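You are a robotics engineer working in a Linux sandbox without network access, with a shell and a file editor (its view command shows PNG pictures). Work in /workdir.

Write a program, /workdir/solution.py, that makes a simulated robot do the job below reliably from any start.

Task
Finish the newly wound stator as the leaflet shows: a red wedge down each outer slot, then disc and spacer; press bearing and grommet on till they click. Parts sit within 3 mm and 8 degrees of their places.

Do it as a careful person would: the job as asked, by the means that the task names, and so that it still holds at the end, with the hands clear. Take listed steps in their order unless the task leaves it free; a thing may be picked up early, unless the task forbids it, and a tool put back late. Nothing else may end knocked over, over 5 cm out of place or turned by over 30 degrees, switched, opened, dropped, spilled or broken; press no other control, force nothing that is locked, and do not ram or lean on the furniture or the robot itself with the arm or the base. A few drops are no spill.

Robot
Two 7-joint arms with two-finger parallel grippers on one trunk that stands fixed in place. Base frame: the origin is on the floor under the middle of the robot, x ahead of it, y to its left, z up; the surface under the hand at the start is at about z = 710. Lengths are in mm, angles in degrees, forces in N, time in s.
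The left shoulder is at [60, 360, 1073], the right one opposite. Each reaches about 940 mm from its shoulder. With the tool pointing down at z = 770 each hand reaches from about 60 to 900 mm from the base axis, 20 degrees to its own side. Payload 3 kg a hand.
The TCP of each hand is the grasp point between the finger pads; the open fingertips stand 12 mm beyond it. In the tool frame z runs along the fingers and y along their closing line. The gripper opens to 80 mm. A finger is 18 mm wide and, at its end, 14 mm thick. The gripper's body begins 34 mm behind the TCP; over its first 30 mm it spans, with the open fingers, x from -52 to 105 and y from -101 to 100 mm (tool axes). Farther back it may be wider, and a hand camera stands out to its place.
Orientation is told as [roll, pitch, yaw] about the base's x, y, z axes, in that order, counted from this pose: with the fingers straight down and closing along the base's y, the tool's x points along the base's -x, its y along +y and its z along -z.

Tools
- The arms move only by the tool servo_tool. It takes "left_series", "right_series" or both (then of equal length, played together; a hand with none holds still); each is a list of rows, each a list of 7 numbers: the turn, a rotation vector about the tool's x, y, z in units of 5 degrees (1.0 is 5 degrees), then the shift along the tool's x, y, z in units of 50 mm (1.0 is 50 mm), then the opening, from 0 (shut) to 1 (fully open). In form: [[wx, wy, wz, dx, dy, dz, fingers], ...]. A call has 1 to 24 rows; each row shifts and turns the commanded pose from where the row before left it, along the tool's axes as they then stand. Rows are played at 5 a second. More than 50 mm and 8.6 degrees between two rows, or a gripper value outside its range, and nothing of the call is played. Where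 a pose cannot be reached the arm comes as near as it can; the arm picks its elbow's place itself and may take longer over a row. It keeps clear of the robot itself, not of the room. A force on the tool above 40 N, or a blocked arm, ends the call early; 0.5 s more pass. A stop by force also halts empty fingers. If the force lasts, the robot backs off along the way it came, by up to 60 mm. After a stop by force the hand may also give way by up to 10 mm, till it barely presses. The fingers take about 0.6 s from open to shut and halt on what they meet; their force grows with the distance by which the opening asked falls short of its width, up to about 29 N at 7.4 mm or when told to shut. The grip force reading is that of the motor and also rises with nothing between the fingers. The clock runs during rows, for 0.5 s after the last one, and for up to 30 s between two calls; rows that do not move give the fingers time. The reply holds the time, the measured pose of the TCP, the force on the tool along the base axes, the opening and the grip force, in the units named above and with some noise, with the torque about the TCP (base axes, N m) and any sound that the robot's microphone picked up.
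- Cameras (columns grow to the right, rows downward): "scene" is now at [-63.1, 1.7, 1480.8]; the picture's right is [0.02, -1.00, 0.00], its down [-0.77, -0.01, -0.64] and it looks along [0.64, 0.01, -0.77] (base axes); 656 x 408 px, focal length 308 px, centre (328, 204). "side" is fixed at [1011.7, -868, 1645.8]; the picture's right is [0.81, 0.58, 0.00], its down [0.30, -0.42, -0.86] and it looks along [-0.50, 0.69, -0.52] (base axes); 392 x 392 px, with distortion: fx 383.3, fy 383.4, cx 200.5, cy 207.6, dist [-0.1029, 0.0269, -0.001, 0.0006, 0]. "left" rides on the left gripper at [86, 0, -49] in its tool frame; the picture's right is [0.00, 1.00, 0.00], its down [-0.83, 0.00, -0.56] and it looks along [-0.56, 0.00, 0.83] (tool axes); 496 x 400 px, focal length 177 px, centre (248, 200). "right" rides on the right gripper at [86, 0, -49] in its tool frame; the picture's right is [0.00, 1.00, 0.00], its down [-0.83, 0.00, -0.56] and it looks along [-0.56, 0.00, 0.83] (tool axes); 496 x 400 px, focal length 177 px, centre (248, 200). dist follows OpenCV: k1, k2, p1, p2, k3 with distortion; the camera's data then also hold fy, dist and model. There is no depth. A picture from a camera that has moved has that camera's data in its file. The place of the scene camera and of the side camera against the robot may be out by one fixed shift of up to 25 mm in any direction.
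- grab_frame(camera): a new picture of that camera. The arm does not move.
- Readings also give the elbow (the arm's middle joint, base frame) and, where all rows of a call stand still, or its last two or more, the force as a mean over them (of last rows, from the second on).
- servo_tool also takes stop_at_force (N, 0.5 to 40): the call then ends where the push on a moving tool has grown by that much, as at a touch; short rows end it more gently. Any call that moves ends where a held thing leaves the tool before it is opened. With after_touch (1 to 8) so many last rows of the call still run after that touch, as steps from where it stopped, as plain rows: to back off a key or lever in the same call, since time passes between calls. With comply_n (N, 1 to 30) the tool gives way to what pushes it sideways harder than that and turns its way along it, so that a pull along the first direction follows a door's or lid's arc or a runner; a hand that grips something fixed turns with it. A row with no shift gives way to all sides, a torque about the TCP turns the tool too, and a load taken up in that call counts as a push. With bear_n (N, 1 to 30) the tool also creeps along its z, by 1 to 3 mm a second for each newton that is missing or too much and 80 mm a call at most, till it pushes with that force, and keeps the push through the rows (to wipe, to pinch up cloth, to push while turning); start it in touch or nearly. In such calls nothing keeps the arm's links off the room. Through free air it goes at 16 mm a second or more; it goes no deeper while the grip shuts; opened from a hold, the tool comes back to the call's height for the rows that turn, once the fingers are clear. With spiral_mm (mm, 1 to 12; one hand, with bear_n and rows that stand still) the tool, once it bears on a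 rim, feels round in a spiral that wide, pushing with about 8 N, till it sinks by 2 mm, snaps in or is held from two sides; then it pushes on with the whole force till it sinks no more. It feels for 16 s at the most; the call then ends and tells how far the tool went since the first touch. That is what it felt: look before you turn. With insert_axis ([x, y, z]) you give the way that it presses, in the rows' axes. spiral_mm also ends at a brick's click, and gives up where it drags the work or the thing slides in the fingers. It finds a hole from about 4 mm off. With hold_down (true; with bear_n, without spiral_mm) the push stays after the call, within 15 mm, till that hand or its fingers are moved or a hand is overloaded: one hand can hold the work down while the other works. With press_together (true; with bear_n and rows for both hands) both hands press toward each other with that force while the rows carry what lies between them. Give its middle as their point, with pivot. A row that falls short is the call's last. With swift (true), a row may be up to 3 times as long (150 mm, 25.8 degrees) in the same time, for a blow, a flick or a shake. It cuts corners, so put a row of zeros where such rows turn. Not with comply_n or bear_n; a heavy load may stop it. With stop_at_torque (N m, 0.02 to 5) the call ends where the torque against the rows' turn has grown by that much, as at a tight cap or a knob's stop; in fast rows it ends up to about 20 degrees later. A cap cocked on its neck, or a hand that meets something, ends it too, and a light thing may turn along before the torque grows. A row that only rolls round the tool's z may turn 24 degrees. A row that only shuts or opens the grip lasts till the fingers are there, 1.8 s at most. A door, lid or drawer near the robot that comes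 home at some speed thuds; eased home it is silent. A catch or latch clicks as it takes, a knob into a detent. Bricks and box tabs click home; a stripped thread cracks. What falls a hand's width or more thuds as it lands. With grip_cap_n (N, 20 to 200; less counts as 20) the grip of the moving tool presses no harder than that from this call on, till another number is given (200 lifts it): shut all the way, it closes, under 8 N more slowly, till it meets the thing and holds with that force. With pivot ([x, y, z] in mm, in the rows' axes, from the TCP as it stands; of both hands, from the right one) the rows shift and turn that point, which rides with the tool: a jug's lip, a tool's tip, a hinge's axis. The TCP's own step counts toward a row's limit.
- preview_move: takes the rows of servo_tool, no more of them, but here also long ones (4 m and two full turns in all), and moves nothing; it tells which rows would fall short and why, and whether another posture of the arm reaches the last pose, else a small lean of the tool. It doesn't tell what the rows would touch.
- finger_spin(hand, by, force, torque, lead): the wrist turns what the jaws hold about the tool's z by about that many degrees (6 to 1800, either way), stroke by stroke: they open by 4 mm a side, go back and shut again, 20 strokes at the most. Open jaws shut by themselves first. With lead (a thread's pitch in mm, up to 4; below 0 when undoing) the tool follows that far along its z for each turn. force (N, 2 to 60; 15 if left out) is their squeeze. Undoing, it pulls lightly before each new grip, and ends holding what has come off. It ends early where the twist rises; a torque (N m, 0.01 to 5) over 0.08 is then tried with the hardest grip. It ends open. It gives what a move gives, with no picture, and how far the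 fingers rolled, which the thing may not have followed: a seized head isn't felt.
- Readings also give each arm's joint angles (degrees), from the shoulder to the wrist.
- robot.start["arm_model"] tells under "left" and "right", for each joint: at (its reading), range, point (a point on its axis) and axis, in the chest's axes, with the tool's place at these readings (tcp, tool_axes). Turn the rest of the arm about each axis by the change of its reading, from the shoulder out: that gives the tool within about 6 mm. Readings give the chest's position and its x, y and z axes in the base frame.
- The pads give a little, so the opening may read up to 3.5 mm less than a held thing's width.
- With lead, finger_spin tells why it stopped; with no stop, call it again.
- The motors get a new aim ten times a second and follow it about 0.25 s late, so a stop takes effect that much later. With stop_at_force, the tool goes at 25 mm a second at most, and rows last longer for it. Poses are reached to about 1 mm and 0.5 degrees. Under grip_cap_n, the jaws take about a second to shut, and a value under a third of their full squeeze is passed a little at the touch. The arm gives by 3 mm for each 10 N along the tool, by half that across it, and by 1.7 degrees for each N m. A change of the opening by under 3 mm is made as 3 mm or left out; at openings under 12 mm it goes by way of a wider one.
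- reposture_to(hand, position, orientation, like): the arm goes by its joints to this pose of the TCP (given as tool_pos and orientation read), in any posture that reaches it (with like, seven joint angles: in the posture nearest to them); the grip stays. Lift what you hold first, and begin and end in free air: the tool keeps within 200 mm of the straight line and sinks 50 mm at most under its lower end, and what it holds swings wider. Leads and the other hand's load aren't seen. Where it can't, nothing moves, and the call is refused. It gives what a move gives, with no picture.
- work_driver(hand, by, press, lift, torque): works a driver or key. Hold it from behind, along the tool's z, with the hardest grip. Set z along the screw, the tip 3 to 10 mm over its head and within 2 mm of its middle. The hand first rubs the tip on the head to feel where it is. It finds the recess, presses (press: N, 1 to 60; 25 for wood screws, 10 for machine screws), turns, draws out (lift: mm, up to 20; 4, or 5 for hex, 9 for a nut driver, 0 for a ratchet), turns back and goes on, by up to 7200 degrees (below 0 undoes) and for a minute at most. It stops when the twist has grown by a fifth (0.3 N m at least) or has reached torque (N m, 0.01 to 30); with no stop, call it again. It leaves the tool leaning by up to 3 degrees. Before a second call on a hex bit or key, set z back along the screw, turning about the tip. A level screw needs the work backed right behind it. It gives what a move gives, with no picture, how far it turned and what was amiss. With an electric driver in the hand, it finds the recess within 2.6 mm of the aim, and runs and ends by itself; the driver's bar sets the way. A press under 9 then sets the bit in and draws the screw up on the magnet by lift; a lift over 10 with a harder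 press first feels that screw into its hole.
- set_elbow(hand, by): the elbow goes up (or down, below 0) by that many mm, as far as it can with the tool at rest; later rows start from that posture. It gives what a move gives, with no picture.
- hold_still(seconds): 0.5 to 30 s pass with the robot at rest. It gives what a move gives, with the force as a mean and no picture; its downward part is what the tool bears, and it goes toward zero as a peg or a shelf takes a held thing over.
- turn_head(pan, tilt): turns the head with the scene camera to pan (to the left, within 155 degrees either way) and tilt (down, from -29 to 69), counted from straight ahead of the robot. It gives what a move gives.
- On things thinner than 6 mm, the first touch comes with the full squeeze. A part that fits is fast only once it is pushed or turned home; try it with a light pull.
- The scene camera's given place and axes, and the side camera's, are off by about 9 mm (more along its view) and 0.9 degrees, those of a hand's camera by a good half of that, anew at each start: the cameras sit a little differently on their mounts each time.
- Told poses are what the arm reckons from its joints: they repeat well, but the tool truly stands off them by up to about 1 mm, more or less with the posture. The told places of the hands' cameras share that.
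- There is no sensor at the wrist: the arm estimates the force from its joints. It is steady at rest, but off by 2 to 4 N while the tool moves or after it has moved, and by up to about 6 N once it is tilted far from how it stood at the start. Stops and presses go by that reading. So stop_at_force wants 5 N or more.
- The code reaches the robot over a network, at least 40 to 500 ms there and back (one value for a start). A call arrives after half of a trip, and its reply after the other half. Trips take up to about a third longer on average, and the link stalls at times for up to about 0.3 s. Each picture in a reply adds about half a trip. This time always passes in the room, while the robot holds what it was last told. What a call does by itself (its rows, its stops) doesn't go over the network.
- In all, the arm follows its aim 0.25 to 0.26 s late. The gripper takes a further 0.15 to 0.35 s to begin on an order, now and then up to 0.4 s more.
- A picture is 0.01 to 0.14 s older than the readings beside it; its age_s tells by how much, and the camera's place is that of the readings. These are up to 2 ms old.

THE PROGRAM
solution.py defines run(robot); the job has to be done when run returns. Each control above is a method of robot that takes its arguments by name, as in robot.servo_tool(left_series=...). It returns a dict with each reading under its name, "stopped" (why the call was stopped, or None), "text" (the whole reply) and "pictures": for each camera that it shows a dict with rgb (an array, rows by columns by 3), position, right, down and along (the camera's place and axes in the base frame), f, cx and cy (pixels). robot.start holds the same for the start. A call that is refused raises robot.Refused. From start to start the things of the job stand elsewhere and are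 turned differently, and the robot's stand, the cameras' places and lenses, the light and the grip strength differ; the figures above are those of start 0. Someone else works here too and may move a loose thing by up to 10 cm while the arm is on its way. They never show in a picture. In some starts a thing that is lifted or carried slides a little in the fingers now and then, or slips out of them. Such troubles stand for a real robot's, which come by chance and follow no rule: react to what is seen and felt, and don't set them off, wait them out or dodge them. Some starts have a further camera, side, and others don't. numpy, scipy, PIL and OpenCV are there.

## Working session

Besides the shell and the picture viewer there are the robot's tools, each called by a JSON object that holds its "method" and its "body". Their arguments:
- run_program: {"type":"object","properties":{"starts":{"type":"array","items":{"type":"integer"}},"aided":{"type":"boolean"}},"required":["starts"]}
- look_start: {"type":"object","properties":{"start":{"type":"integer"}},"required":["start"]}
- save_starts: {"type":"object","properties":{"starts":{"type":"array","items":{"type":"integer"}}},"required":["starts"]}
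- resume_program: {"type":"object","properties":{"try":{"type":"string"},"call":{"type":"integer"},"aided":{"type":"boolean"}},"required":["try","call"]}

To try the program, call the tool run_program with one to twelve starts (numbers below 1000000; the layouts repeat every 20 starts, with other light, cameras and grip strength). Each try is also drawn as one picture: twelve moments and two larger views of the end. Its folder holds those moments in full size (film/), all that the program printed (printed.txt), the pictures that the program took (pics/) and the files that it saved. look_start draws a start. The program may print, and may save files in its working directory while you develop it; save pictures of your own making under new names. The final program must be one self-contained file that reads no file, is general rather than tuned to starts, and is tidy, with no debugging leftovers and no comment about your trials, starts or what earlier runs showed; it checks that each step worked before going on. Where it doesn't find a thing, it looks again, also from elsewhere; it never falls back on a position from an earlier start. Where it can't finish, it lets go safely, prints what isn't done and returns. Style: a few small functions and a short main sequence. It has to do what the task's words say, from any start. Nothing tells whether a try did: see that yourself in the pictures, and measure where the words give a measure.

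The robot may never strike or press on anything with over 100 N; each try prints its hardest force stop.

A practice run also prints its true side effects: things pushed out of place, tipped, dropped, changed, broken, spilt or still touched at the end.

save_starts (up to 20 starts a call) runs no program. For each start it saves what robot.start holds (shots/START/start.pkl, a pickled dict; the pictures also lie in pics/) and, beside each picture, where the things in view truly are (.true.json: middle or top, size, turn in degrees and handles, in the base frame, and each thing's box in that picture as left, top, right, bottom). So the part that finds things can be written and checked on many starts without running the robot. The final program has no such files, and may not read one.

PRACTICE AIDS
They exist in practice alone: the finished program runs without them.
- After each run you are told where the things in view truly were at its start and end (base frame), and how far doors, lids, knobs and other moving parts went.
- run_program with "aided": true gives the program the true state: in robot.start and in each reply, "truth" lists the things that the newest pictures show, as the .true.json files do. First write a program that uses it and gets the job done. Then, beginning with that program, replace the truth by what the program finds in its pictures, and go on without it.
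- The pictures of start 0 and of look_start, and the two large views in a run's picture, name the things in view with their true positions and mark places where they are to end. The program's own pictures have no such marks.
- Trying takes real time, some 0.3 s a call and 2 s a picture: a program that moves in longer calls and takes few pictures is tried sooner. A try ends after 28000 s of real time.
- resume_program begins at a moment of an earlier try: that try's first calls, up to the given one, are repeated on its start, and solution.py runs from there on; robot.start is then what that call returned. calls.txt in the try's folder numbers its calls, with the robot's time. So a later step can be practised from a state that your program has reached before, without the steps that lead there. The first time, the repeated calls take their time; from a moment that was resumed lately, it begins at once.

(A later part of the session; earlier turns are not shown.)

```bash
cd /workdir; ls runs runs/003_start0 runs/003_start0/pics; head -c 2500 runs/003_start0/printed.txt; head -20 runs/003_start0/calls.txt | cut -c1-200
```

```text
runs:
002_start6
003_start0

runs/003_start0:
calls.txt
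film
film.png
pics
printed.txt
solution.py

runs/003_start0/pics:
000_left.json
000_left.png
000_right.json
000_right.png
000_scene.json
000_scene.png
000_side.json
000_side.png
003_right.json
003_right.png
005_right.json
005_right.png
008_right.json
008_right.png
010_right.json
010_right.png
012_right.json
012_right.png
014_right.json
014_right.png
017_right.json
017_right.png
019_right.json
019_right.png
021_right.json
021_right.png
024_right.json
024_right.png
026_right.json
026_right.png
028_right.json
028_right.png
031_right.json
031_right.png
033_right.json
033_right.png
035_right.json
035_right.png
037_right.json
037_right.png
041_left.json
041_left.png
043_left.json
043_left.png
045_left.json
045_left.png
/workdir/runs/003_start0 ['.link', 'solution.py', 'printed.txt', 'pics']
['Refused', 'start']
move left [ 500.  330. 1050.] -> [ 499.5  330.4 1050. ] [-0.1, -0.1, -0.1] None [0.5, -0.1, -1.3] 1.2 []
move right [ 560.  -50. 1000.] -> [559.5 -49.3 999.9] [-0.1, 0.0, -0.1] None [-0.1, 0.5, 0.6] 3.1 []
time_s: 3.1
left_tool_pos: [499.7, 329.6, 1050.0]
left_orientation: [0.0, 0.0, 0.0]
left_force: [-0.8, 0.2, -0.1]
left_wrist_torque: [-0.08, -0.21, 0.0]
left_grip_width: 80.0
left_finger_force: 0.0
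left_joint angles: [4.3, -16.9, -0.4, 140.3, -0.2, 56.6, 4.0]
left_elbow: [47.1, 362.1, 1398.9]
right_tool_pos: [559.5, -49.3, 999.9]
right_orientation: [-0.1, 0.0, -0.1]
right_force: [-0.1, 0.5, 0.6]
right_wrist_torque: [0.11, -0.11, -0.01]
right_grip_width: 80.0
right_finger_force: 0.2
right_joint angles: [15.8, 11.6, 16.8, 115.0, -4.3, 54.0, 34.9]
right_elbow: [189.0, -299.1, 1367.0]
right joints allow a turn about the tool's z of: [80.0, -250.0]
chest position: [-0.1, -0.1, 1073.1]
chest axes: [[1.0, 0.0, 0.0002], [0.0, 1.0, 0.0001], [-0.0002, -0.0001, 1.0]]
head pan, tilt: [0.9, 50.3]
{'stopped': None, 'time_s': 3.1, 'left_tool_pos': [499.7, 329.6, 1050.0], 'left_orientation': [0.0, 0.0, 0.0], 'left_force': [-0.8, 0.2, -0.1], 'left_wrist_torque': [-0.08, -0.21, 0.0], 'left_grip_width': 80.0, 'left_finger_force': 0.0, 'left_joint angles': [4.3, -16.9, -0.4, 140.3, -0.2, 56.6, 4.0], 'left_elbow': [47.1, 362.1, 1398.9], 'right_tool_pos': [559.5, -49.3, 999.9], 'right_orientation': [-0.1, 0.0, -0.1], 'right_force': [-0.1, 0.5, 0.6], 'right_wrist_torque': [0.11, -0.11, -0.01], 'right_grip_width': 80.0, 'right_finger_force': 0.2, 'right_joint angles': [15.8, 11.6, 16.8, 115.0, -4.3, 54.0, 34.9], 'right_elbow': [189.0, -299.1, 1367.0], "right joints allow a turn about the tool's z of": [80.0, -250.0], 'chest position': [-0.1, -0.1, 1073.1], 'chest axes': [[1.0, 0.0, 0.0002], [0.0, 1.0, 0.0001], [-0.0002, -0.0001, 1.0]], 'head pan, tilt': [0.9, 50.3], 'truth': [{'name': 'long red wedge', 'centre': [513.0, 230.0, 735.0], 'size': [2.0, 8.0, 34.0], 'yaw': -90.0, 'tilt': 0, 'foot_top_z': [718.0, 752.0]}, {'name': 'long red wedge', 'centre': [513.0, -170.0, 735.0], 'size': [2.0, 8.0, 34.0], 'yaw': -90.0, 'tilt': 0, 'foot_top_z': [718.0, 752.0]}, {'name': 'long red wedge', 'centre':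 [513.0, 198.0, 735.0], 'size': [2.0, 8.0, 34.0], 'yaw': -90.0, 'tilt': 0, 'foot_top_z': [718.0, 752.0]}, {'name': 'long red wedge', 'centre': [513.0, -202.0, 735.0], 'size': [2.0, 8.0, 34.0], 'yaw'1 1.2 s servo_tool
2 3.1 s servo_tool
3 3.2 s grab_frame
4 4.4 s servo_tool
5 4.5 s grab_frame
6 6.1 s servo_tool
7 6.1 s grab_frame
8 7.5 s servo_tool
9 7.6 s grab_frame
10 9.0 s servo_tool
11 9.0 s grab_frame
12 11.1 s servo_tool
13 11.1 s grab_frame
14 12.5 s servo_tool
15 12.6 s grab_frame
16 14.0 s servo_tool
17 14.1 s grab_frame
18 15.1 s servo_tool
19 15.1 s grab_frame
20 16.7 s servo_tool
```

```bash
cd /workdir; cat > mont.py <<'E'
import sys
from PIL import Image, ImageDraw
def mont(files,out,cols=2,scale=2,crop=None,rot=False):
    ims=[]
    for f in files:
        im=Image.open(f).convert('RGB')
        if crop: im=im.crop(crop)
        if rot: im=im.rotate(180)
        im=im.resize((int(im.width*scale),int(im.height*scale)),Image.BICUBIC)
        ImageDraw.Draw(im).text((3,3),f.split('/')[-1],fill=(255,255,0))
        ims.append(im)
    w=max(i.width for i in ims);h=max(i.height for i in ims)
    W=Image.new('RGB',(w*min(cols,len(ims)),h*((len(ims)+cols-1)//cols)))
    for i,im in enumerate(ims): W.paste(im,((i%cols)*w,(i//cols)*h))
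    W.save(out)
if __name__=='__main__':
    import argparse
    a=argparse.ArgumentParser(); a.add_argument('files',nargs='+'); a.add_argument('-o',default='/tmp/m.png'); a.add_argument('-c',type=int,default=2); a.add_argument('-s',type=float,default=2); a.add_argument('--crop',type=int,nargs=4); a.add_argument('--rot',action='store_true')
    x=a.parse_args(); mont(x.files,x.o,x.c,x.s,x.crop,x.rot)
E
P=runs/003_start0/pics; python3 mont.py $P/005_right.png $P/010_right.png $P/017_right.png $P/024_right.png --rot -s 1.8
```

```text
(no output)
```

View /tmp/m.png

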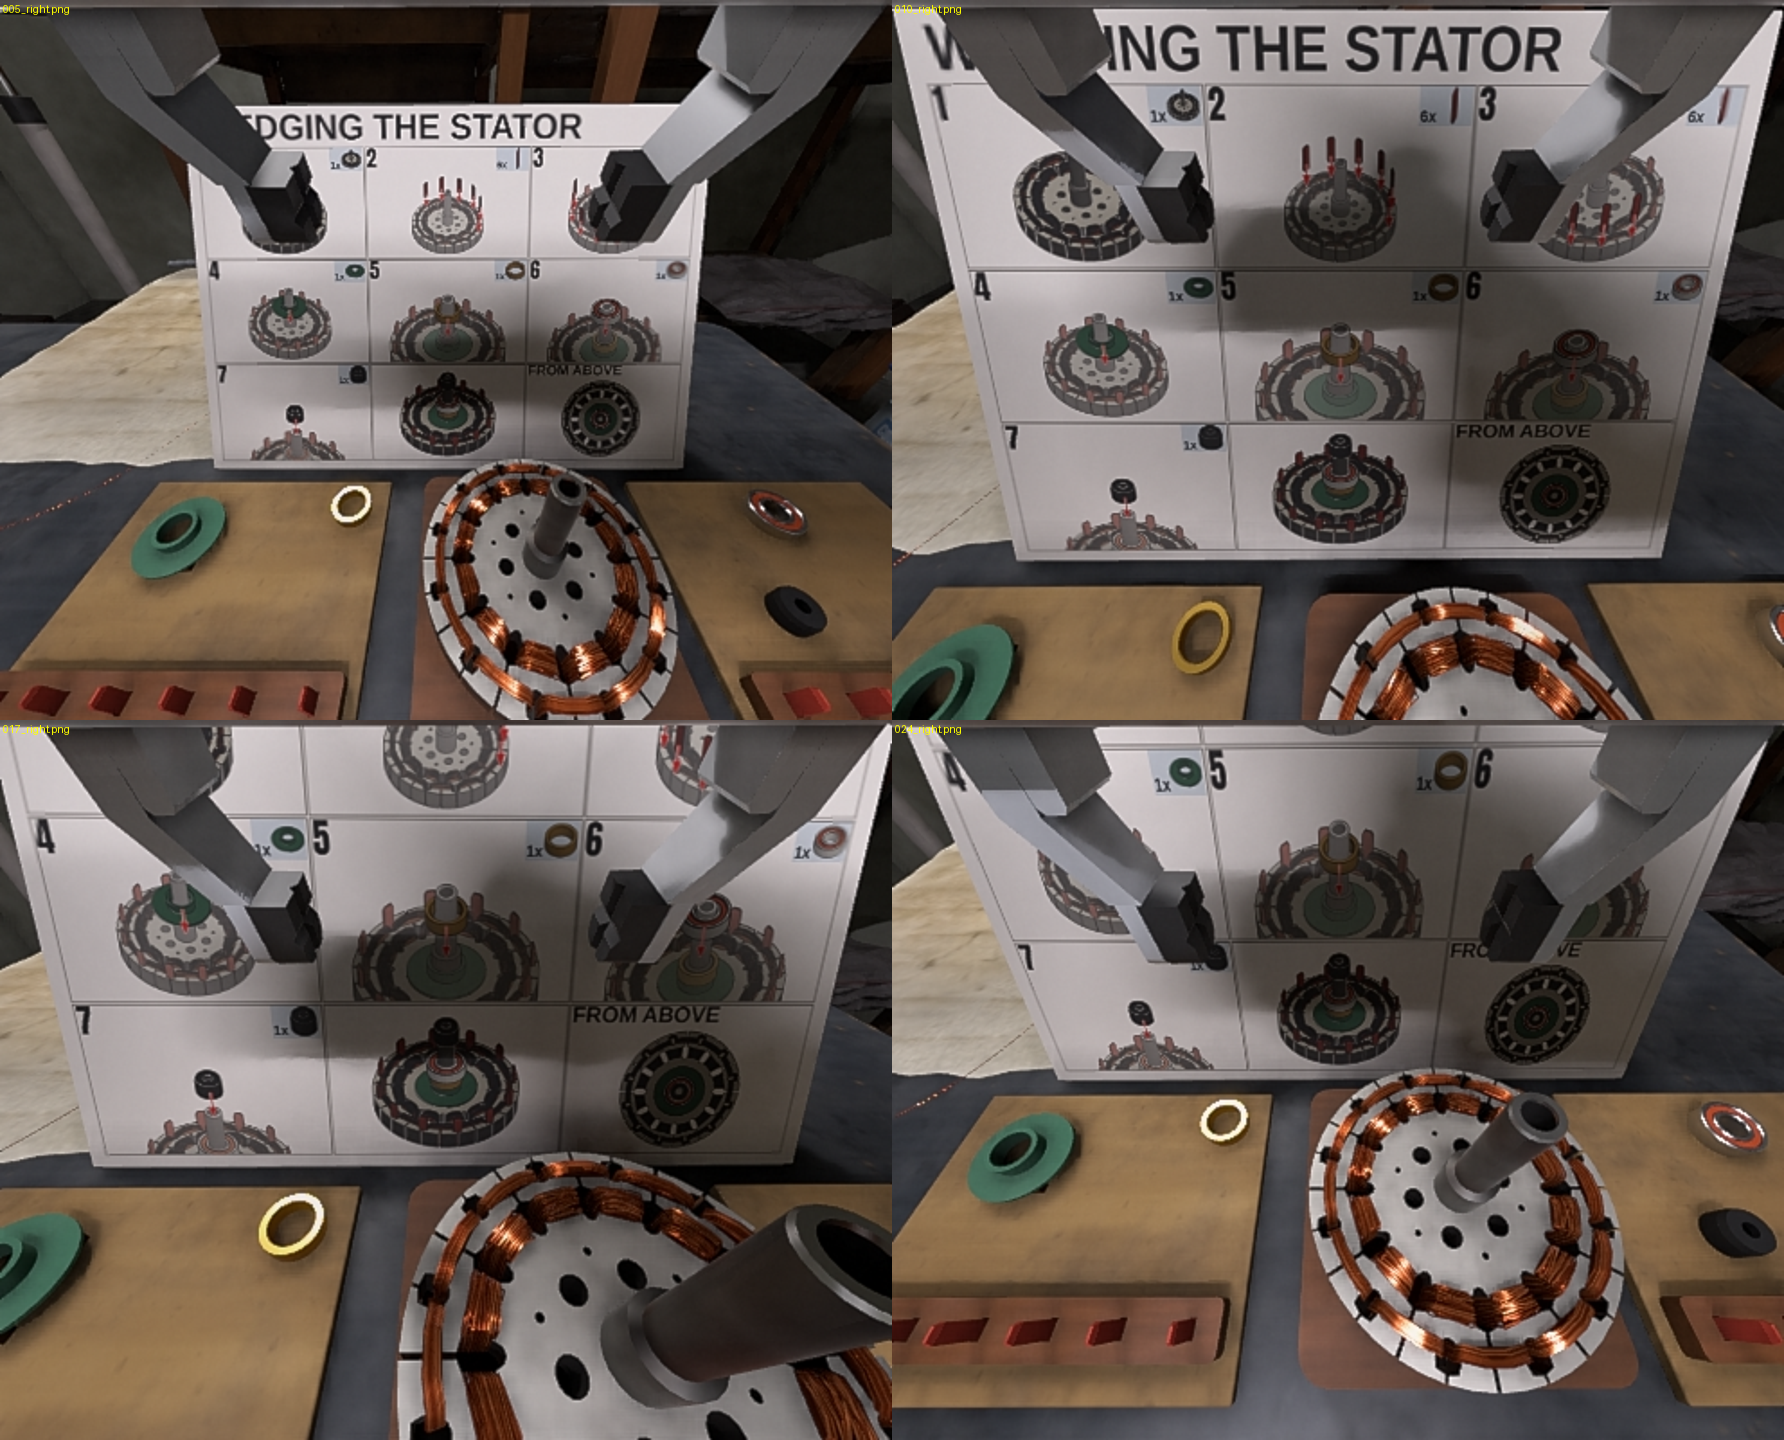

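```bash
cd /workdir; cat > geo.py <<'E'
import json, numpy as np, cv2
from PIL import Image
def load(path):
    path=path.replace('.png','')
    d=json.load(open(path+'.json'))
    d={k:(np.array(v) if isinstance(v,list) else v) for k,v in d.items()}
    d['rgb']=np.array(Image.open(path+'.png').convert('RGB'))
    return d
def proj(c,P):
    d=np.asarray(P,float)-c['position']
    z=d@c['along']
    return np.stack([c['cx']+c['f']*(d@c['right'])/z,c['cy']+c['f']*(d@c['down'])/z],-1)
def ray(c,uv):
    uv=np.asarray(uv,float)
    return c['along']+((uv[...,0]-c['cx'])/c['f'])[...,None]*c['right']+((uv[...,1]-c['cy'])/c['f'])[...,None]*c['down']
def onz(c,uv,z):
    r=ray(c,uv); return c['position']+r*((z-c['position'][2])/r[...,2])[...,None]
def ortho(c,o,ax,ay,w,h,res):
    u,v=np.meshgrid((np.arange(int(w/res))+.5)*res-w/2,(np.arange(int(h/res))+.5)*res-h/2)
    P=np.array(o,float)+u[...,None]*np.array(ax,float)+v[...,None]*np.array(ay,float)
    uv=(proj(c,P)-0.5).astype(np.float32)
    return cv2.remap(c['rgb'],uv[...,0],uv[...,1],cv2.INTER_CUBIC)
def top(c,o,w,res): return ortho(c,o,[0,-1,0],[-1,0,0],w,w,res)
E
python3 -c "
from PIL import Image
import numpy as np
P='runs/003_start0/pics/'
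def cr(n,b,s=4.5):
    im=Image.open(P+n+'_right.png').rotate(180).crop(b); a=np.array(im).astype(float); a=(a/np.percentile(a,97)).clip(0,1)**.7*255
    return Image.fromarray(a.astype('uint8')).resize((int(im.width*s),int(im.height*s)),Image.LANCZOS)
ims=[cr('010',(180,45,320,150)),cr('008',(180,45,320,150)),cr('012',(180,45,320,150)),cr('019',(180,50,320,155)),cr('017',(180,50,320,155)),cr('014',(180,50,320,155)),cr('019',(180,150,320,255)),cr('017',(180,150,320,255)),cr('014',(180,150,320,255))]
ims=[ims[i] for i in (2,0,1,3,4,5,6,7,8)]
W=Image.new('RGB',(630*3,473*3))
for i,im in enumerate(ims): W.paste(im,((i%3)*630,(i//3)*473))
W.save('/tmp/m.png')
"; P=runs/003_start0/pics; python3 mont.py $P/028_right.png $P/031_right.png $P/035_right.png $P/037_right.png $P/043_left.png $P/045_left.png --rot -s 1.8 -o /tmp/m2.png
```

```text
(no output)
```

View /tmp/m.png

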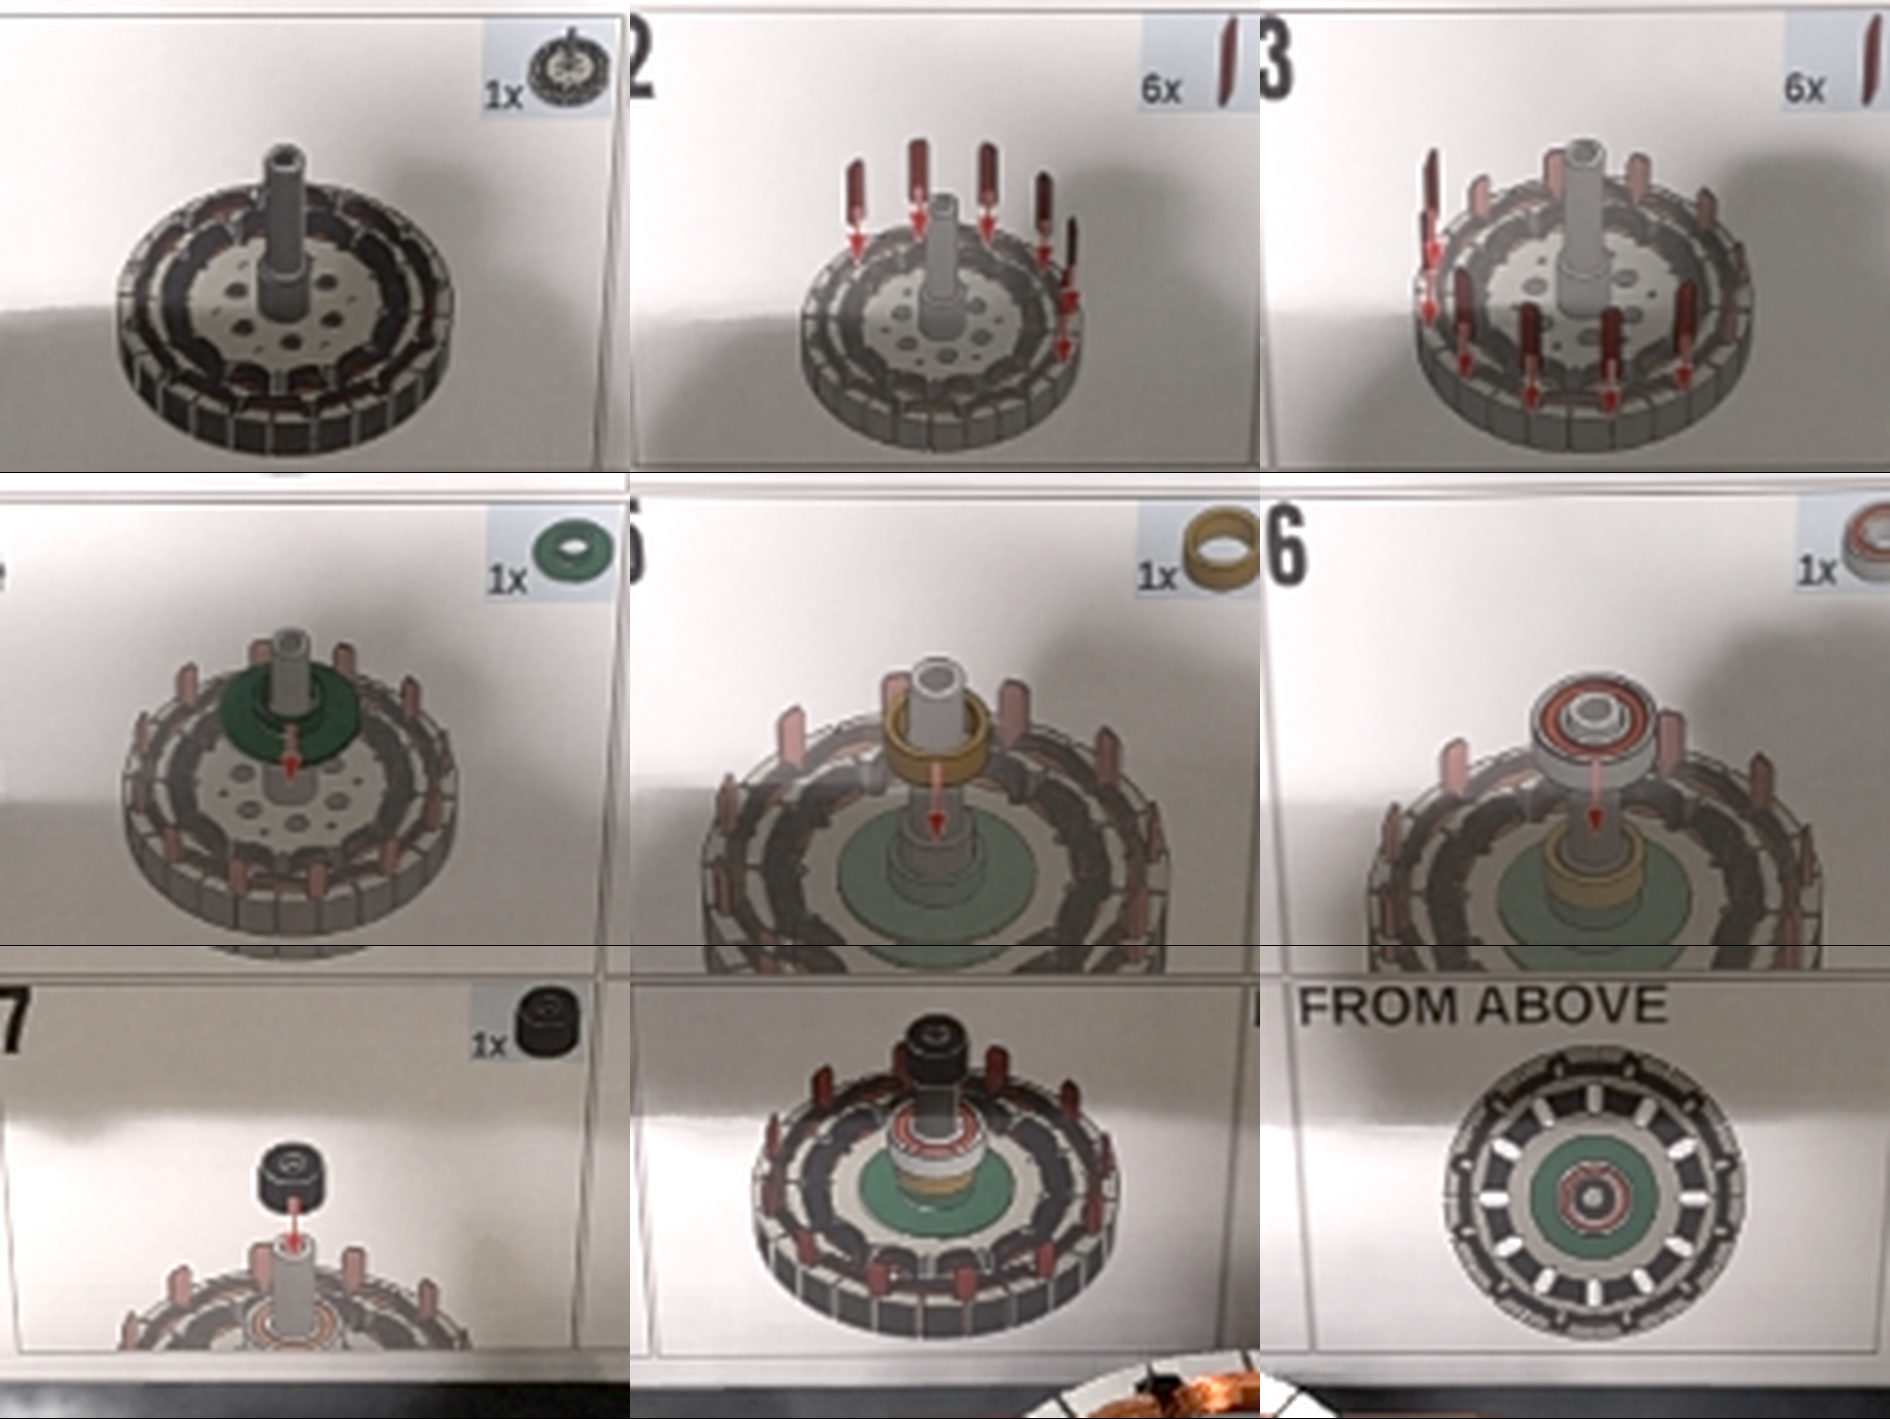

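View /tmp/m2.png

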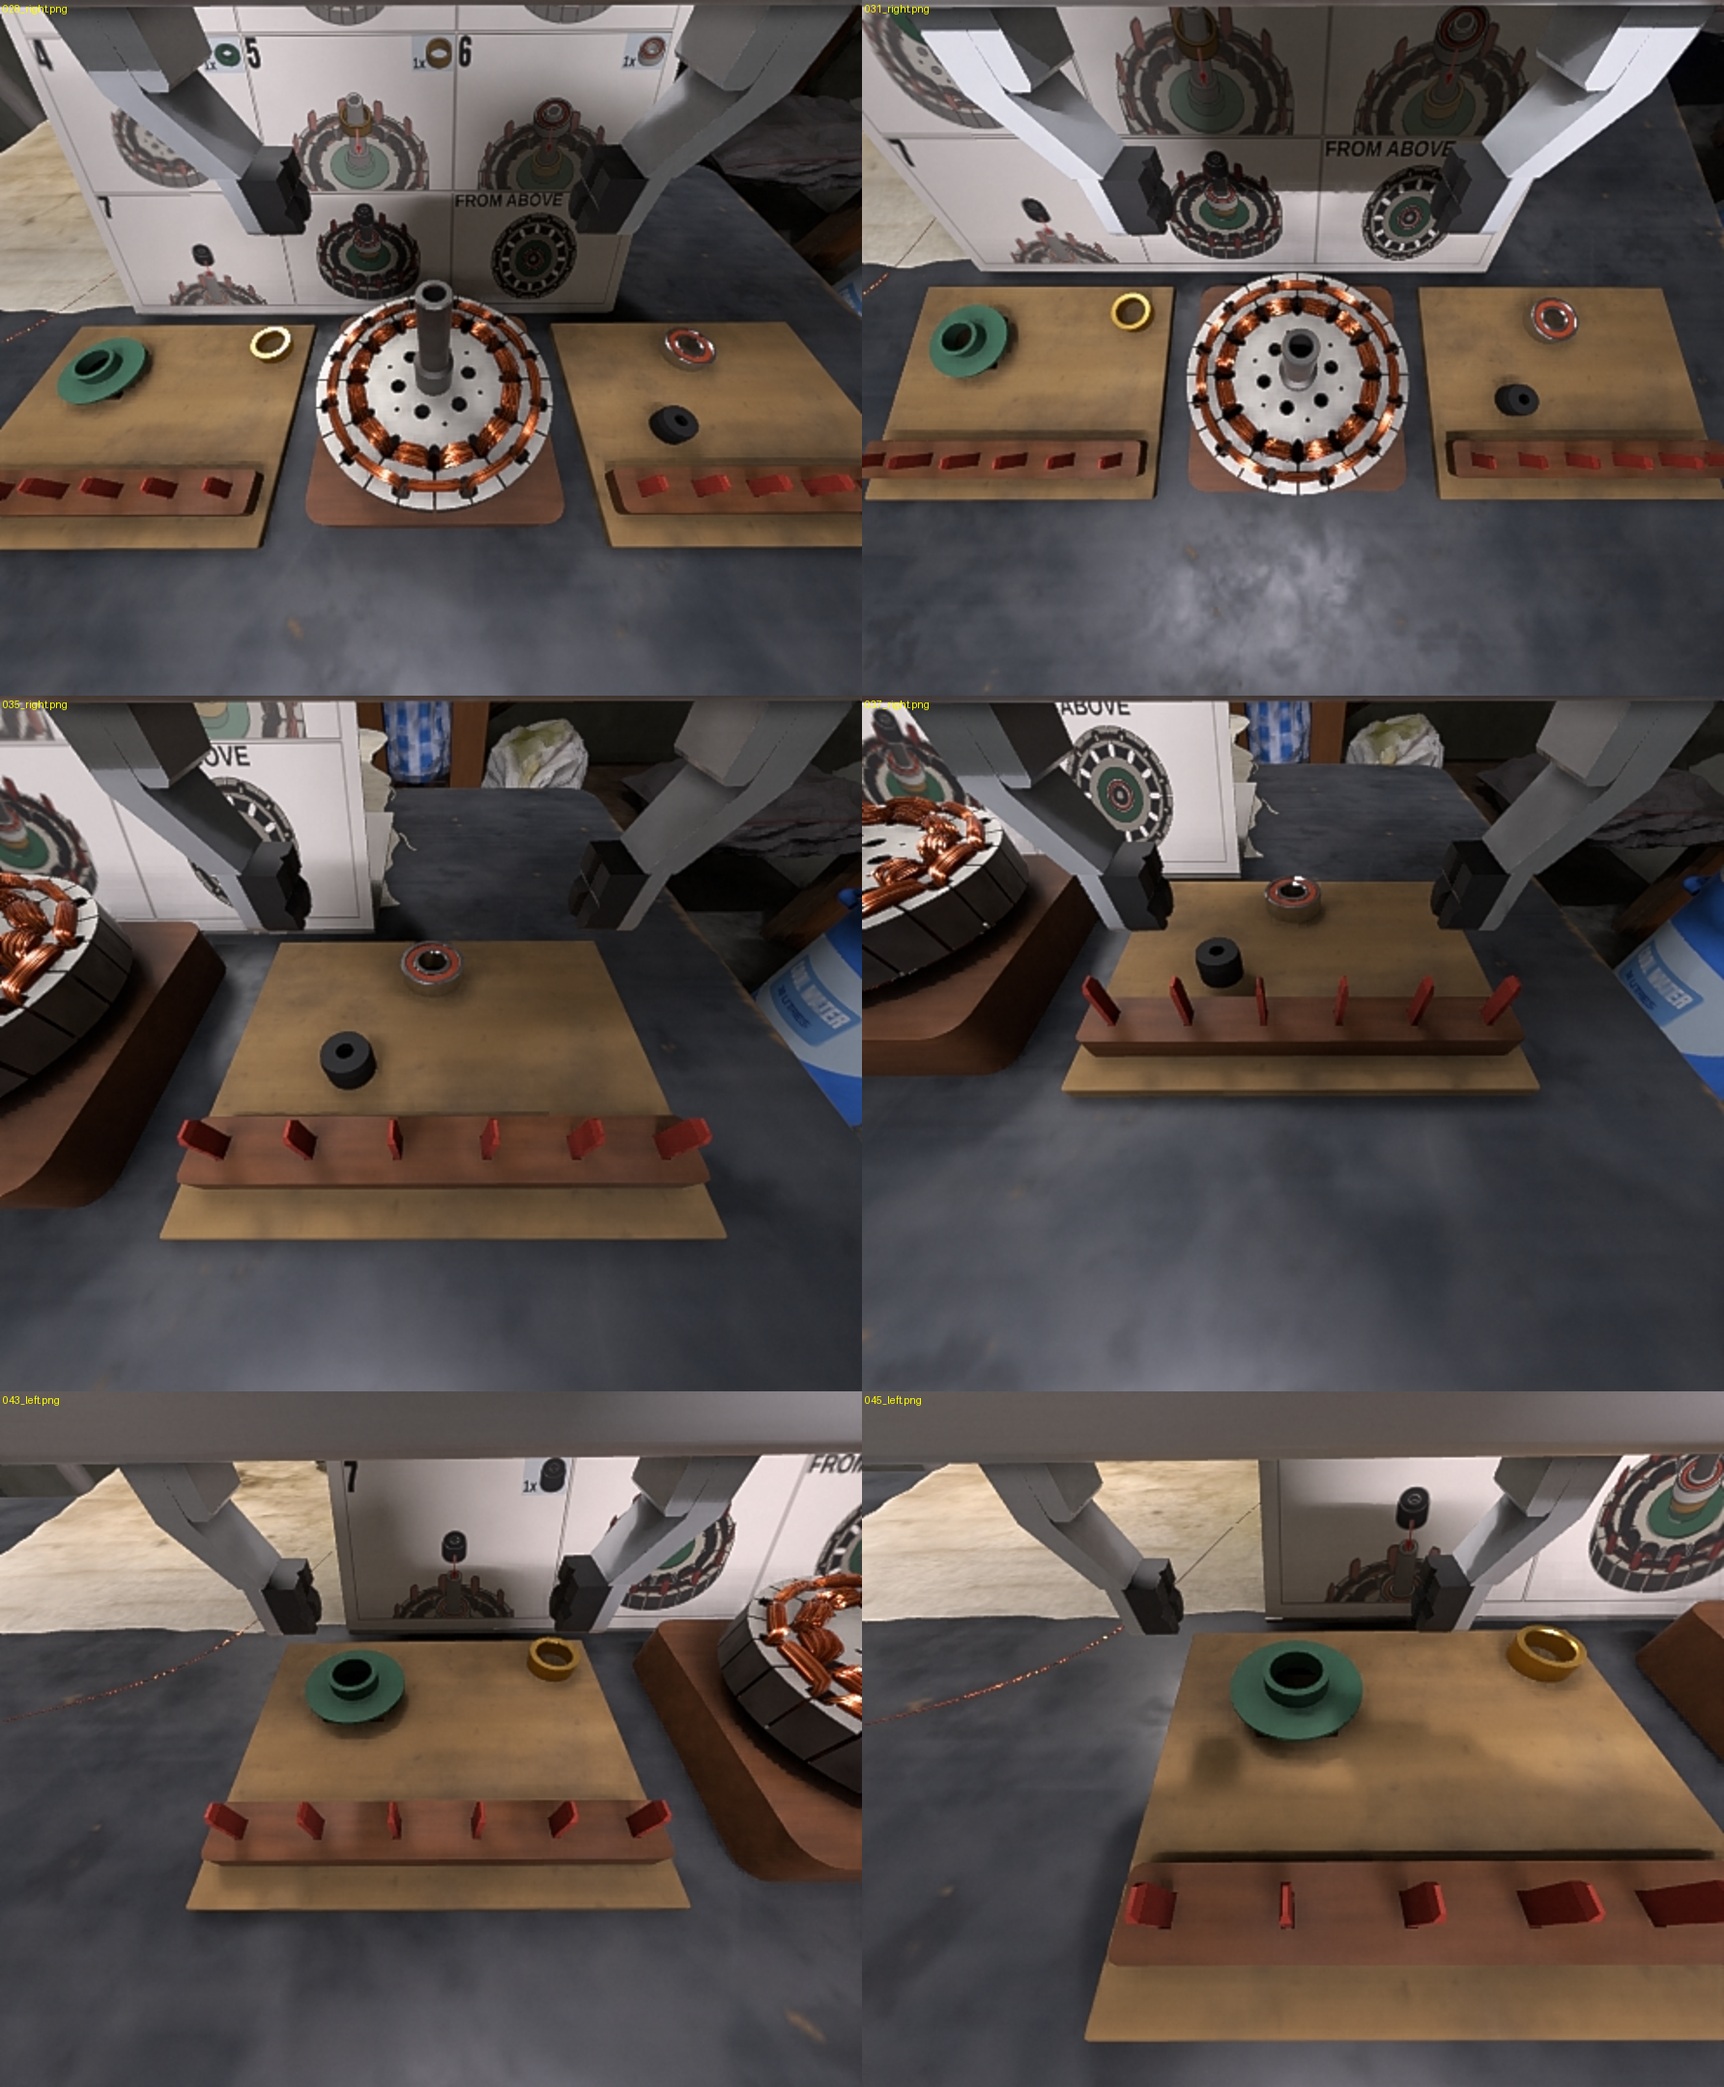

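```bash
cd /workdir; ls -la runs/003_start0/film | head -20; python3 -c "
from PIL import Image
print(Image.open('runs/003_start0/film.png').size)"
cat > devlib.py <<'E'
import os, pickle
import numpy as np
from scipy.spatial.transform import Rotation as Rot
R0=np.diag([-1.,1.,-1.])
np.set_printoptions(suppress=True,precision=2,linewidth=200)
def ori(r,p,y): return Rot.from_euler('xyz',[r,p,y],degrees=True).as_matrix()@R0
LOG=[]
class Arm:
    def __init__(s,robot,side):
        s.r=robot; s.side=side; s.last=robot.start; s.g=min(1.0,robot.start[side+'_grip_width']/80); s.quiet=False
    @property
    def p(s): return np.array(s.last[s.side+'_tool_pos'])
    @property
    def R(s): return ori(*s.last[s.side+'_orientation'])
    @property
    def F(s): return np.array(s.last[s.side+'_force'])
    @property
    def w(s): return s.last[s.side+'_grip_width']
    def rows(s,rows,tag='',**kw):
        s.last=s.r.servo_tool(**{s.side+'_series':[[float(v) for v in r] for r in rows]},**kw)
        s.say(tag); return s.last
    def say(s,tag):
        extra=[l for l in s.last['text'].split('\n') if not l.startswith(('left','right','chest','head','time'))]
        if not s.quiet: print(s.side[0],tag,'->',s.p,s.last[s.side+'_orientation'],'F',s.last[s.side+'_force'],'w',s.w,s.last[s.side+'_finger_force'],'t',s.last['time_s'],*extra)
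    def move(s,p,R=None,g=None,step=40,still=0,**kw):
        p=np.array(p,float); R=s.R if R is None else R
        if g is not None: s.g=g
        p0,Ra=s.p,s.R
        rv=Rot.from_matrix(Ra.T@R).as_rotvec()
        n=int(max(1,np.ceil(np.linalg.norm(p-p0)/step),np.ceil(np.degrees(np.linalg.norm(rv))/8)))
        rows=[]
        for i in range(n):
            Ri=Ra@Rot.from_rotvec(rv*i/n).as_matrix()
            rows.append([*(np.degrees(rv)/n/5),*(Ri.T@(p-p0)/n/50),s.g])
        rows+=[[0]*6+[s.g]]*still
        for i in range(0,len(rows),24):
            s.rows(rows[i:i+24],str(np.round(p,1)),**kw)
            if s.last['stopped']: break
        return s.last
    def grip(s,g,n=1,**kw):
        s.g=g; return s.rows([[0]*6+[g]]*n,'grip %.2f'%g,**kw)
    def hold(s,t=0.5):
        s.last=s.r.hold_still(seconds=t); s.say('hold'); return s.last
    def shot(s,cam=None):
        r=s.r.grab_frame(camera=cam or s.side)
        LOG.append(dict(cam=cam or s.side,pic=r['pictures'][cam or s.side],last={k:v for k,v in s.last.items() if k!='pictures'},truth=r.get('truth')))
        return r
def save(): pickle.dump(LOG,open('log.pkl','wb'))
def truth(r,name):
    return [t for t in r.get('truth',[]) if name in t['name']]
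E
cat > mk.sh <<'E'
#!/bin/bash
# usage: mk.sh experiment.py  -> solution.py = devlib + experiment
cat devlib.py "$1" > solution.py
E
chmod +x mk.sh; mkdir -p exp; cat > exp/e2.py <<'E'
def run(robot):
    L=Arm(robot,'left'); A=Arm(robot,'right')
    L.move([450,330,1050])
    # readings: commanded vs measured
    A.move([500,-50,950],ori(0,0,0))
    for i in range(3): A.hold(0.5)
    for i in range(3): A.rows([[0,0,0,0,0,0,1]],'zero')
    for i in range(3): A.rows([[0,0,0,0,0.004,0,1]],'0.2mm y')
    for i in range(2): A.hold(0.5)
    A.shot()
    # close-ups
    for p,o in [([600,-50,870],(0,25,0)),([580,-50,865],(0,10,0)),([560,-50,870],(0,0,0)),([520,-50,860],(0,0,0)),([500,-50,800],(0,0,0)),([480,-50,770],(0,0,0)),([470,-50,750],(0,0,0)),([440,-50,750],(0,-20,0)),([530,-50,810],(0,30,0)),([500,-50,810],(0,34,0))]:
        A.move(p,ori(*o),g=1,still=2); A.shot()
    A.move([500,-108,820],ori(0,0,0));A.move([560,-108,820],ori(0,0,0),still=2);A.shot()
    A.move([600,-108,820],ori(0,15,0),still=2);A.shot()
    A.move([570,-108,800],ori(0,0,0),still=2);A.shot()
    A.move([570,-108,850],ori(0,0,0),g=0,still=4);A.shot()
    A.move([400,-108,850],ori(0,0,0),still=1);A.shot()
    # look at the right hand with the left camera
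    A.move([400,-150,850],ori(0,0,90),still=1,g=0)
    L.move([400,200,870],ori(-50,0,0)@np.eye(3),still=2)
    L.move([400,130,860],ori(0,-56,-90),still=2); L.shot()
    A.grip(1,4); L.shot()
    A.move([400,-170,850],ori(0,0,0),still=1); L.shot()
    A.grip(0,4); L.shot()
    L.shot('side')
    save()
E
./mk.sh exp/e2.py
```

```text
total 3212
drwxr-xr-x 2 agent agent   4096 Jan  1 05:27 .
drwxr-xr-x 4 agent agent   4096 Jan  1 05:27 ..
-rw-r--r-- 1 agent agent 319487 Jan  1  1970 00_0s.png
-rw-r--r-- 1 agent agent 265419 Jan  1  1970 01_6s.png
-rw-r--r-- 1 agent agent 265419 Jan  1  1970 02_6s.png
-rw-r--r-- 1 agent agent 265879 Jan  1  1970 03_11s.png
-rw-r--r-- 1 agent agent 255542 Jan  1  1970 04_17s.png
-rw-r--r-- 1 agent agent 255542 Jan  1  1970 05_17s.png
-rw-r--r-- 1 agent agent 256475 Jan  1  1970 06_22s.png
-rw-r--r-- 1 agent agent 256475 Jan  1  1970 07_22s.png
-rw-r--r-- 1 agent agent 269869 Jan  1  1970 08_29s.png
-rw-r--r-- 1 agent agent 269179 Jan  1  1970 09_35s.png
-rw-r--r-- 1 agent agent 269179 Jan  1  1970 10_35s.png
-rw-r--r-- 1 agent agent 319408 Jan  1  1970 11_35s.png
(1280, 1000)
```

{"method": "run_program", "body": {"starts": [0]}}

```text
start 0: the program ran to its end; ended at 56 s after 56 calls; force stops 2, the hardest at 53 N; side effects: none; picture: runs/004_start0/film.png
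truly, at the start (base frame, mm): long red wedge middle [513.0, 230.0, 735.0], turned -90.0 degrees; long red wedge middle [513.0, -170.0, 735.0], turned -90.0 degrees; long red wedge middle [513.0, 198.0, 735.0], turned -90.0 degrees; long red wedge middle [513.0, -202.0, 735.0], turned -90.0 degrees; long red wedge middle [513.0, 166.0, 735.0], turned -90.0 degrees; long red wedge middle [513.0, 134.0, 735.0], turned -90.0 degrees; long red wedge middle [513.0, 102.0, 735.0], turned -90.0 degrees; long red wedge middle [513.0, 70.0, 735.0], turned -90.0 degrees; green insulating disc middle [597.0, 195.0, 731.0], turned -90.0 degrees; brass spacer middle [620.0, 77.0, 723.0], turned 47.0 degrees; orange sealed bearing middle [614.0, -247.0, 723.0], turned -34.0 degrees; black grommet middle [553.0, -209.0, 725.0], turned 100.0 degrees; wedge and disc board middle [565.0, 150.0, 720.0], turned -90.0 degrees; wedge and bearing board middle [565.0, -250.0, 720.0], turned -90.0 degrees; newly wound stator middle [565.0, -50.0, 781.0], turned -90.0 degrees; stator leaflet middle [756.0, 2.0, 844.0], turned -90.0 degrees
truly, at the end (base frame, mm): long red wedge middle [513.0, -170.0, 735.0], turned -90.0 degrees; long red wedge middle [513.0, -202.0, 735.0], turned -90.0 degrees; long red wedge middle [513.0, 166.0, 735.0], turned -90.0 degrees; long red wedge middle [513.0, -234.0, 735.0], turned -90.0 degrees; long red wedge middle [513.0, 134.0, 735.0], turned -90.0 degrees; long red wedge middle [513.0, -266.0, 735.0], turned -90.0 degrees; long red wedge middle [513.0, 102.0, 735.0], turned -90.0 degrees; long red wedge middle [513.0, -298.0, 735.0], turned -90.0 degrees; long red wedge middle [513.0, 70.0, 735.0], turned -90.0 degrees; long red wedge middle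 [513.0, -330.0, 735.0], turned -90.0 degrees; green insulating disc middle [597.0, 195.0, 731.0], turned -90.0 degrees; brass spacer middle [620.0, 77.0, 723.0], turned 47.0 degrees; orange sealed bearing middle [614.0, -247.0, 723.0], turned -34.0 degrees; black grommet middle [553.0, -209.0, 725.0], turned 100.0 degrees; wedge and disc board middle [565.0, 150.0, 720.0], turned -90.0 degrees; wedge and bearing board middle [565.0, -250.0, 720.0], turned -90.0 degrees
.6] w 80.0 0.1 t 21.0
r [500. -50. 800.] -> [499.6 -50.5 800.1] [0.0, -0.2, 0.0] F [0.7, 1.0, 0.2] w 80.0 0.1 t 22.5
r [480. -50. 770.] -> [479.4 -50.  770.5] [0.0, 0.0, 0.0] F [0.5, 1.0, -1.6] w 80.0 0.1 t 23.8
r [470. -50. 750.] -> [470.9 -49.8 749.2] [0.0, 0.0, 0.0] F [0.5, 2.0, -0.5] w 80.0 0.0 t 25.0
r [440. -50. 750.] -> [439.2 -50.  750.3] [0.0, -20.0, 0.1] F [0.5, -0.1, 0.8] w 80.0 0.0 t 26.8
r [530. -50. 810.] -> [530.9 -48.6 816.9] [0.2, 27.5, 0.2] F [-10.2, 1.9, 13.4] w 80.0 0.0 t 29.2
r [500. -50. 810.] -> [496.4 -48.2 813. ] [-0.1, 32.9, -0.2] F [-16.7, 2.0, 20.1] w 80.0 0.1 t 30.5
r [ 500. -108.  820.] -> [ 503.6 -110.9  811.7] [-0.4, 3.5, 0.0] F [-0.1, 1.1, -0.4] w 80.0 0.0 t 32.2
r [ 560. -108.  820.] -> [ 557.4 -108.   819.7] [0.2, 0.0, 1.2] F [-10.5, -0.1, 1.1] w 79.9 0.0 t 33.6
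r [ 600. -108.  820.] -> [ 573.  -107.   825.5] [1.5, 7.5, 3.3] F [-11.4, -3.8, 1.6] w 79.3 0.0 t 34.7 stops so far: 1, the hardest at 40 N stopped in row 3 (right hand): the force on the tool passed its limit at 40 N (the readings are from after the stop); the commanded pose is now the measured one
r [ 570. -108.  800.] -> [ 569.5 -105.7  823.7] [2.0, 3.4, 3.1] F [-5.7, 0.9, 0.3] w 79.8 0.1 t 35.9 stops so far: 2, the hardest at 53 N stopped in row 3 (right hand): the force on the tool passed its limit at 53 N (the readings are from after the stop); the commanded pose is now the measured one
r [ 570. -108.  850.] -> [ 571.9 -108.7  849. ] [-0.4, 0.3, -1.2] F [-0.4, 1.2, -0.7] w 0.0 22.5 t 37.5 stops so far: 2, the hardest at 53 N
r [ 400. -108.  850.] -> [ 400.3 -108.7  850.5] [-0.2, 0.3, 0.1] F [0.4, 0.1, -1.0] w 0.0 22.5 t 39.4 stops so far: 2, the hardest at 53 N
r [ 400. -150.  850.] -> [ 400.4 -149.5  849.8] [-0.1, 0.0, 90.1] F [0.8, 0.7, -1.0] w 0.0 22.0 t 42.6 stops so far: 2, the hardest at 53 N
l [400. 200. 870.] -> [399.9 200.3 870. ] [-49.8, 0.2, -0.2] F [1.5, -0.8, 1.1] w 80.0 0.1 t 45.0 stops so far: 2, the hardest at 53 N
l [400. 130. 860.] -> [400.2 130.3 859.7] [0.1, -56.0, -90.1] F [0.3, -1.0, -0.4] w 80.0 0.1 t 48.4 stops so far: 2, the hardest at 53 N
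r grip 1.00 -> [ 400.3 -149.5  849.7] [-0.1, 0.0, 90.0] F [0.4, 1.1, -0.8] w 79.8 0.1 t 50.6 stops so far: 2, the hardest at 53 N
r [ 400. -170.  850.] -> [ 399.8 -169.7  849.7] [-0.1, -0.1, 0.3] F [0.6, 0.7, -0.3] w 79.8 0.1 t 53.9 stops so far: 2, the hardest at 53 N
r grip 0.00 -> [ 399.8 -169.8  849.7] [-0.1, -0.1, 0.3] F [0.5, 0.6, -0.4] w 0.0 23.4 t 56.2 stops so far: 2, the hardest at 53 N
```

```bash
cd /workdir; head -22 runs/004_start0/printed.txt | cut -c1-150; ls runs/004_start0/pics/*.png | xargs -n1 basename | tr '\n' ' '; P=runs/004_start0/pics; python3 mont.py $(ls $P/0[1-9]*_left.png) $(ls $P/0[1-9]*_side.png) runs/004_start0/film/07*.png --rot -s 1.5 -c 2
```

```text
l [ 450.  330. 1050.] -> [ 449.5  330.3 1049.9] [-0.1, -0.1, 0.0] F [1.8, -0.7, -0.6] w 80.0 0.0 t 1.4
r [500. -50. 950.] -> [500.  -50.6 949.9] [0.0, 0.0, 0.0] F [0.1, 1.0, 0.1] w 80.0 0.0 t 4.1
r hold -> [500.  -50.6 950. ] [0.0, 0.0, 0.0] F [0.3, 0.7, -0.1] w 80.0 0.0 t 5.2
r hold -> [500.  -50.6 950. ] [0.0, 0.0, 0.0] F [0.2, 1.0, -0.1] w 80.0 0.0 t 6.2
r hold -> [500.  -50.6 950. ] [0.0, 0.0, 0.0] F [0.4, 0.9, -0.1] w 80.0 0.1 t 7.3
r zero -> [500.  -49.5 950.1] [0.0, 0.0, 0.0] F [-0.1, 0.2, -0.3] w 80.0 0.0 t 8.8
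r zero -> [500.  -49.6 950. ] [0.0, 0.0, 0.0] F [0.0, 0.3, -0.2] w 80.0 0.0 t 9.6
r zero -> [500.  -49.6 950. ] [0.0, 0.0, 0.0] F [-0.1, 0.5, -0.2] w 80.0 0.1 t 10.3
r 0.2mm y -> [500.  -49.6 950. ] [0.0, 0.0, 0.0] F [-0.1, 0.5, 0.0] w 80.0 0.0 t 11.1
r 0.2mm y -> [500.  -49.6 950. ] [0.0, 0.0, 0.0] F [0.1, 0.3, -0.2] w 80.0 0.0 t 11.8
r 0.2mm y -> [500.  -48.5 950.1] [0.0, 0.0, 0.0] F [-0.2, 0.0, -0.3] w 80.0 0.1 t 12.6
r hold -> [500.  -48.6 950.1] [0.0, 0.0, 0.0] F [-0.2, 0.5, -0.5] w 80.0 0.0 t 13.7
r hold -> [500.  -48.6 950.1] [0.0, 0.0, 0.0] F [-0.1, 0.1, -0.2] w 80.0 0.1 t 14.8
r [600. -50. 870.] -> [599.6 -50.2 869.9] [0.3, 24.8, -0.1] F [-0.7, 2.7, 0.5] w 80.0 0.1 t 16.6
r [580. -50. 865.] -> [580.3 -50.1 865.6] [-0.2, 10.1, 0.1] F [1.1, 0.4, -0.5] w 80.0 0.1 t 18.1
r [560. -50. 870.] -> [559.8 -49.7 869.6] [0.0, 0.1, 0.0] F [-0.3, 0.6, 0.0] w 80.0 0.1 t 19.5
r [520. -50. 860.] -> [520.7 -50.2 860. ] [0.1, 0.1, 0.0] F [-1.0, 1.0, -0.6] w 80.0 0.1 t 21.0
r [500. -50. 800.] -> [499.6 -50.5 800.1] [0.0, -0.2, 0.0] F [0.7, 1.0, 0.2] w 80.0 0.1 t 22.5
r [480. -50. 770.] -> [479.4 -50.  770.5] [0.0, 0.0, 0.0] F [0.5, 1.0, -1.6] w 80.0 0.1 t 23.8
r [470. -50. 750.] -> [470.9 -49.8 749.2] [0.0, 0.0, 0.0] F [0.5, 2.0, -0.5] w 80.0 0.0 t 25.0
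r [440. -50. 750.] -> [439.2 -50.  750.3] [0.0, -20.0, 0.1] F [0.5, -0.1, 0.8] w 80.0 0.0 t 26.8
r [530. -50. 810.] -> [530.9 -48.6 816.9] [0.2, 27.5, 0.2] F [-10.2, 1.9, 13.4] w 80.0 0.0 t 29.2
000_left.png 000_right.png 000_scene.png 000_side.png 016_right.png 019_right.png 021_right.png 023_right.png 025_right.png 028_right.png 030_right.png 032_right.png 034_right.png 037_right.png 039_right.png 042_right.png 045_right.png 047_right.png 049_right.png 051_right.png 057_left.png 059_left.png 062_left.png 064_left.png 065_side.png 
```

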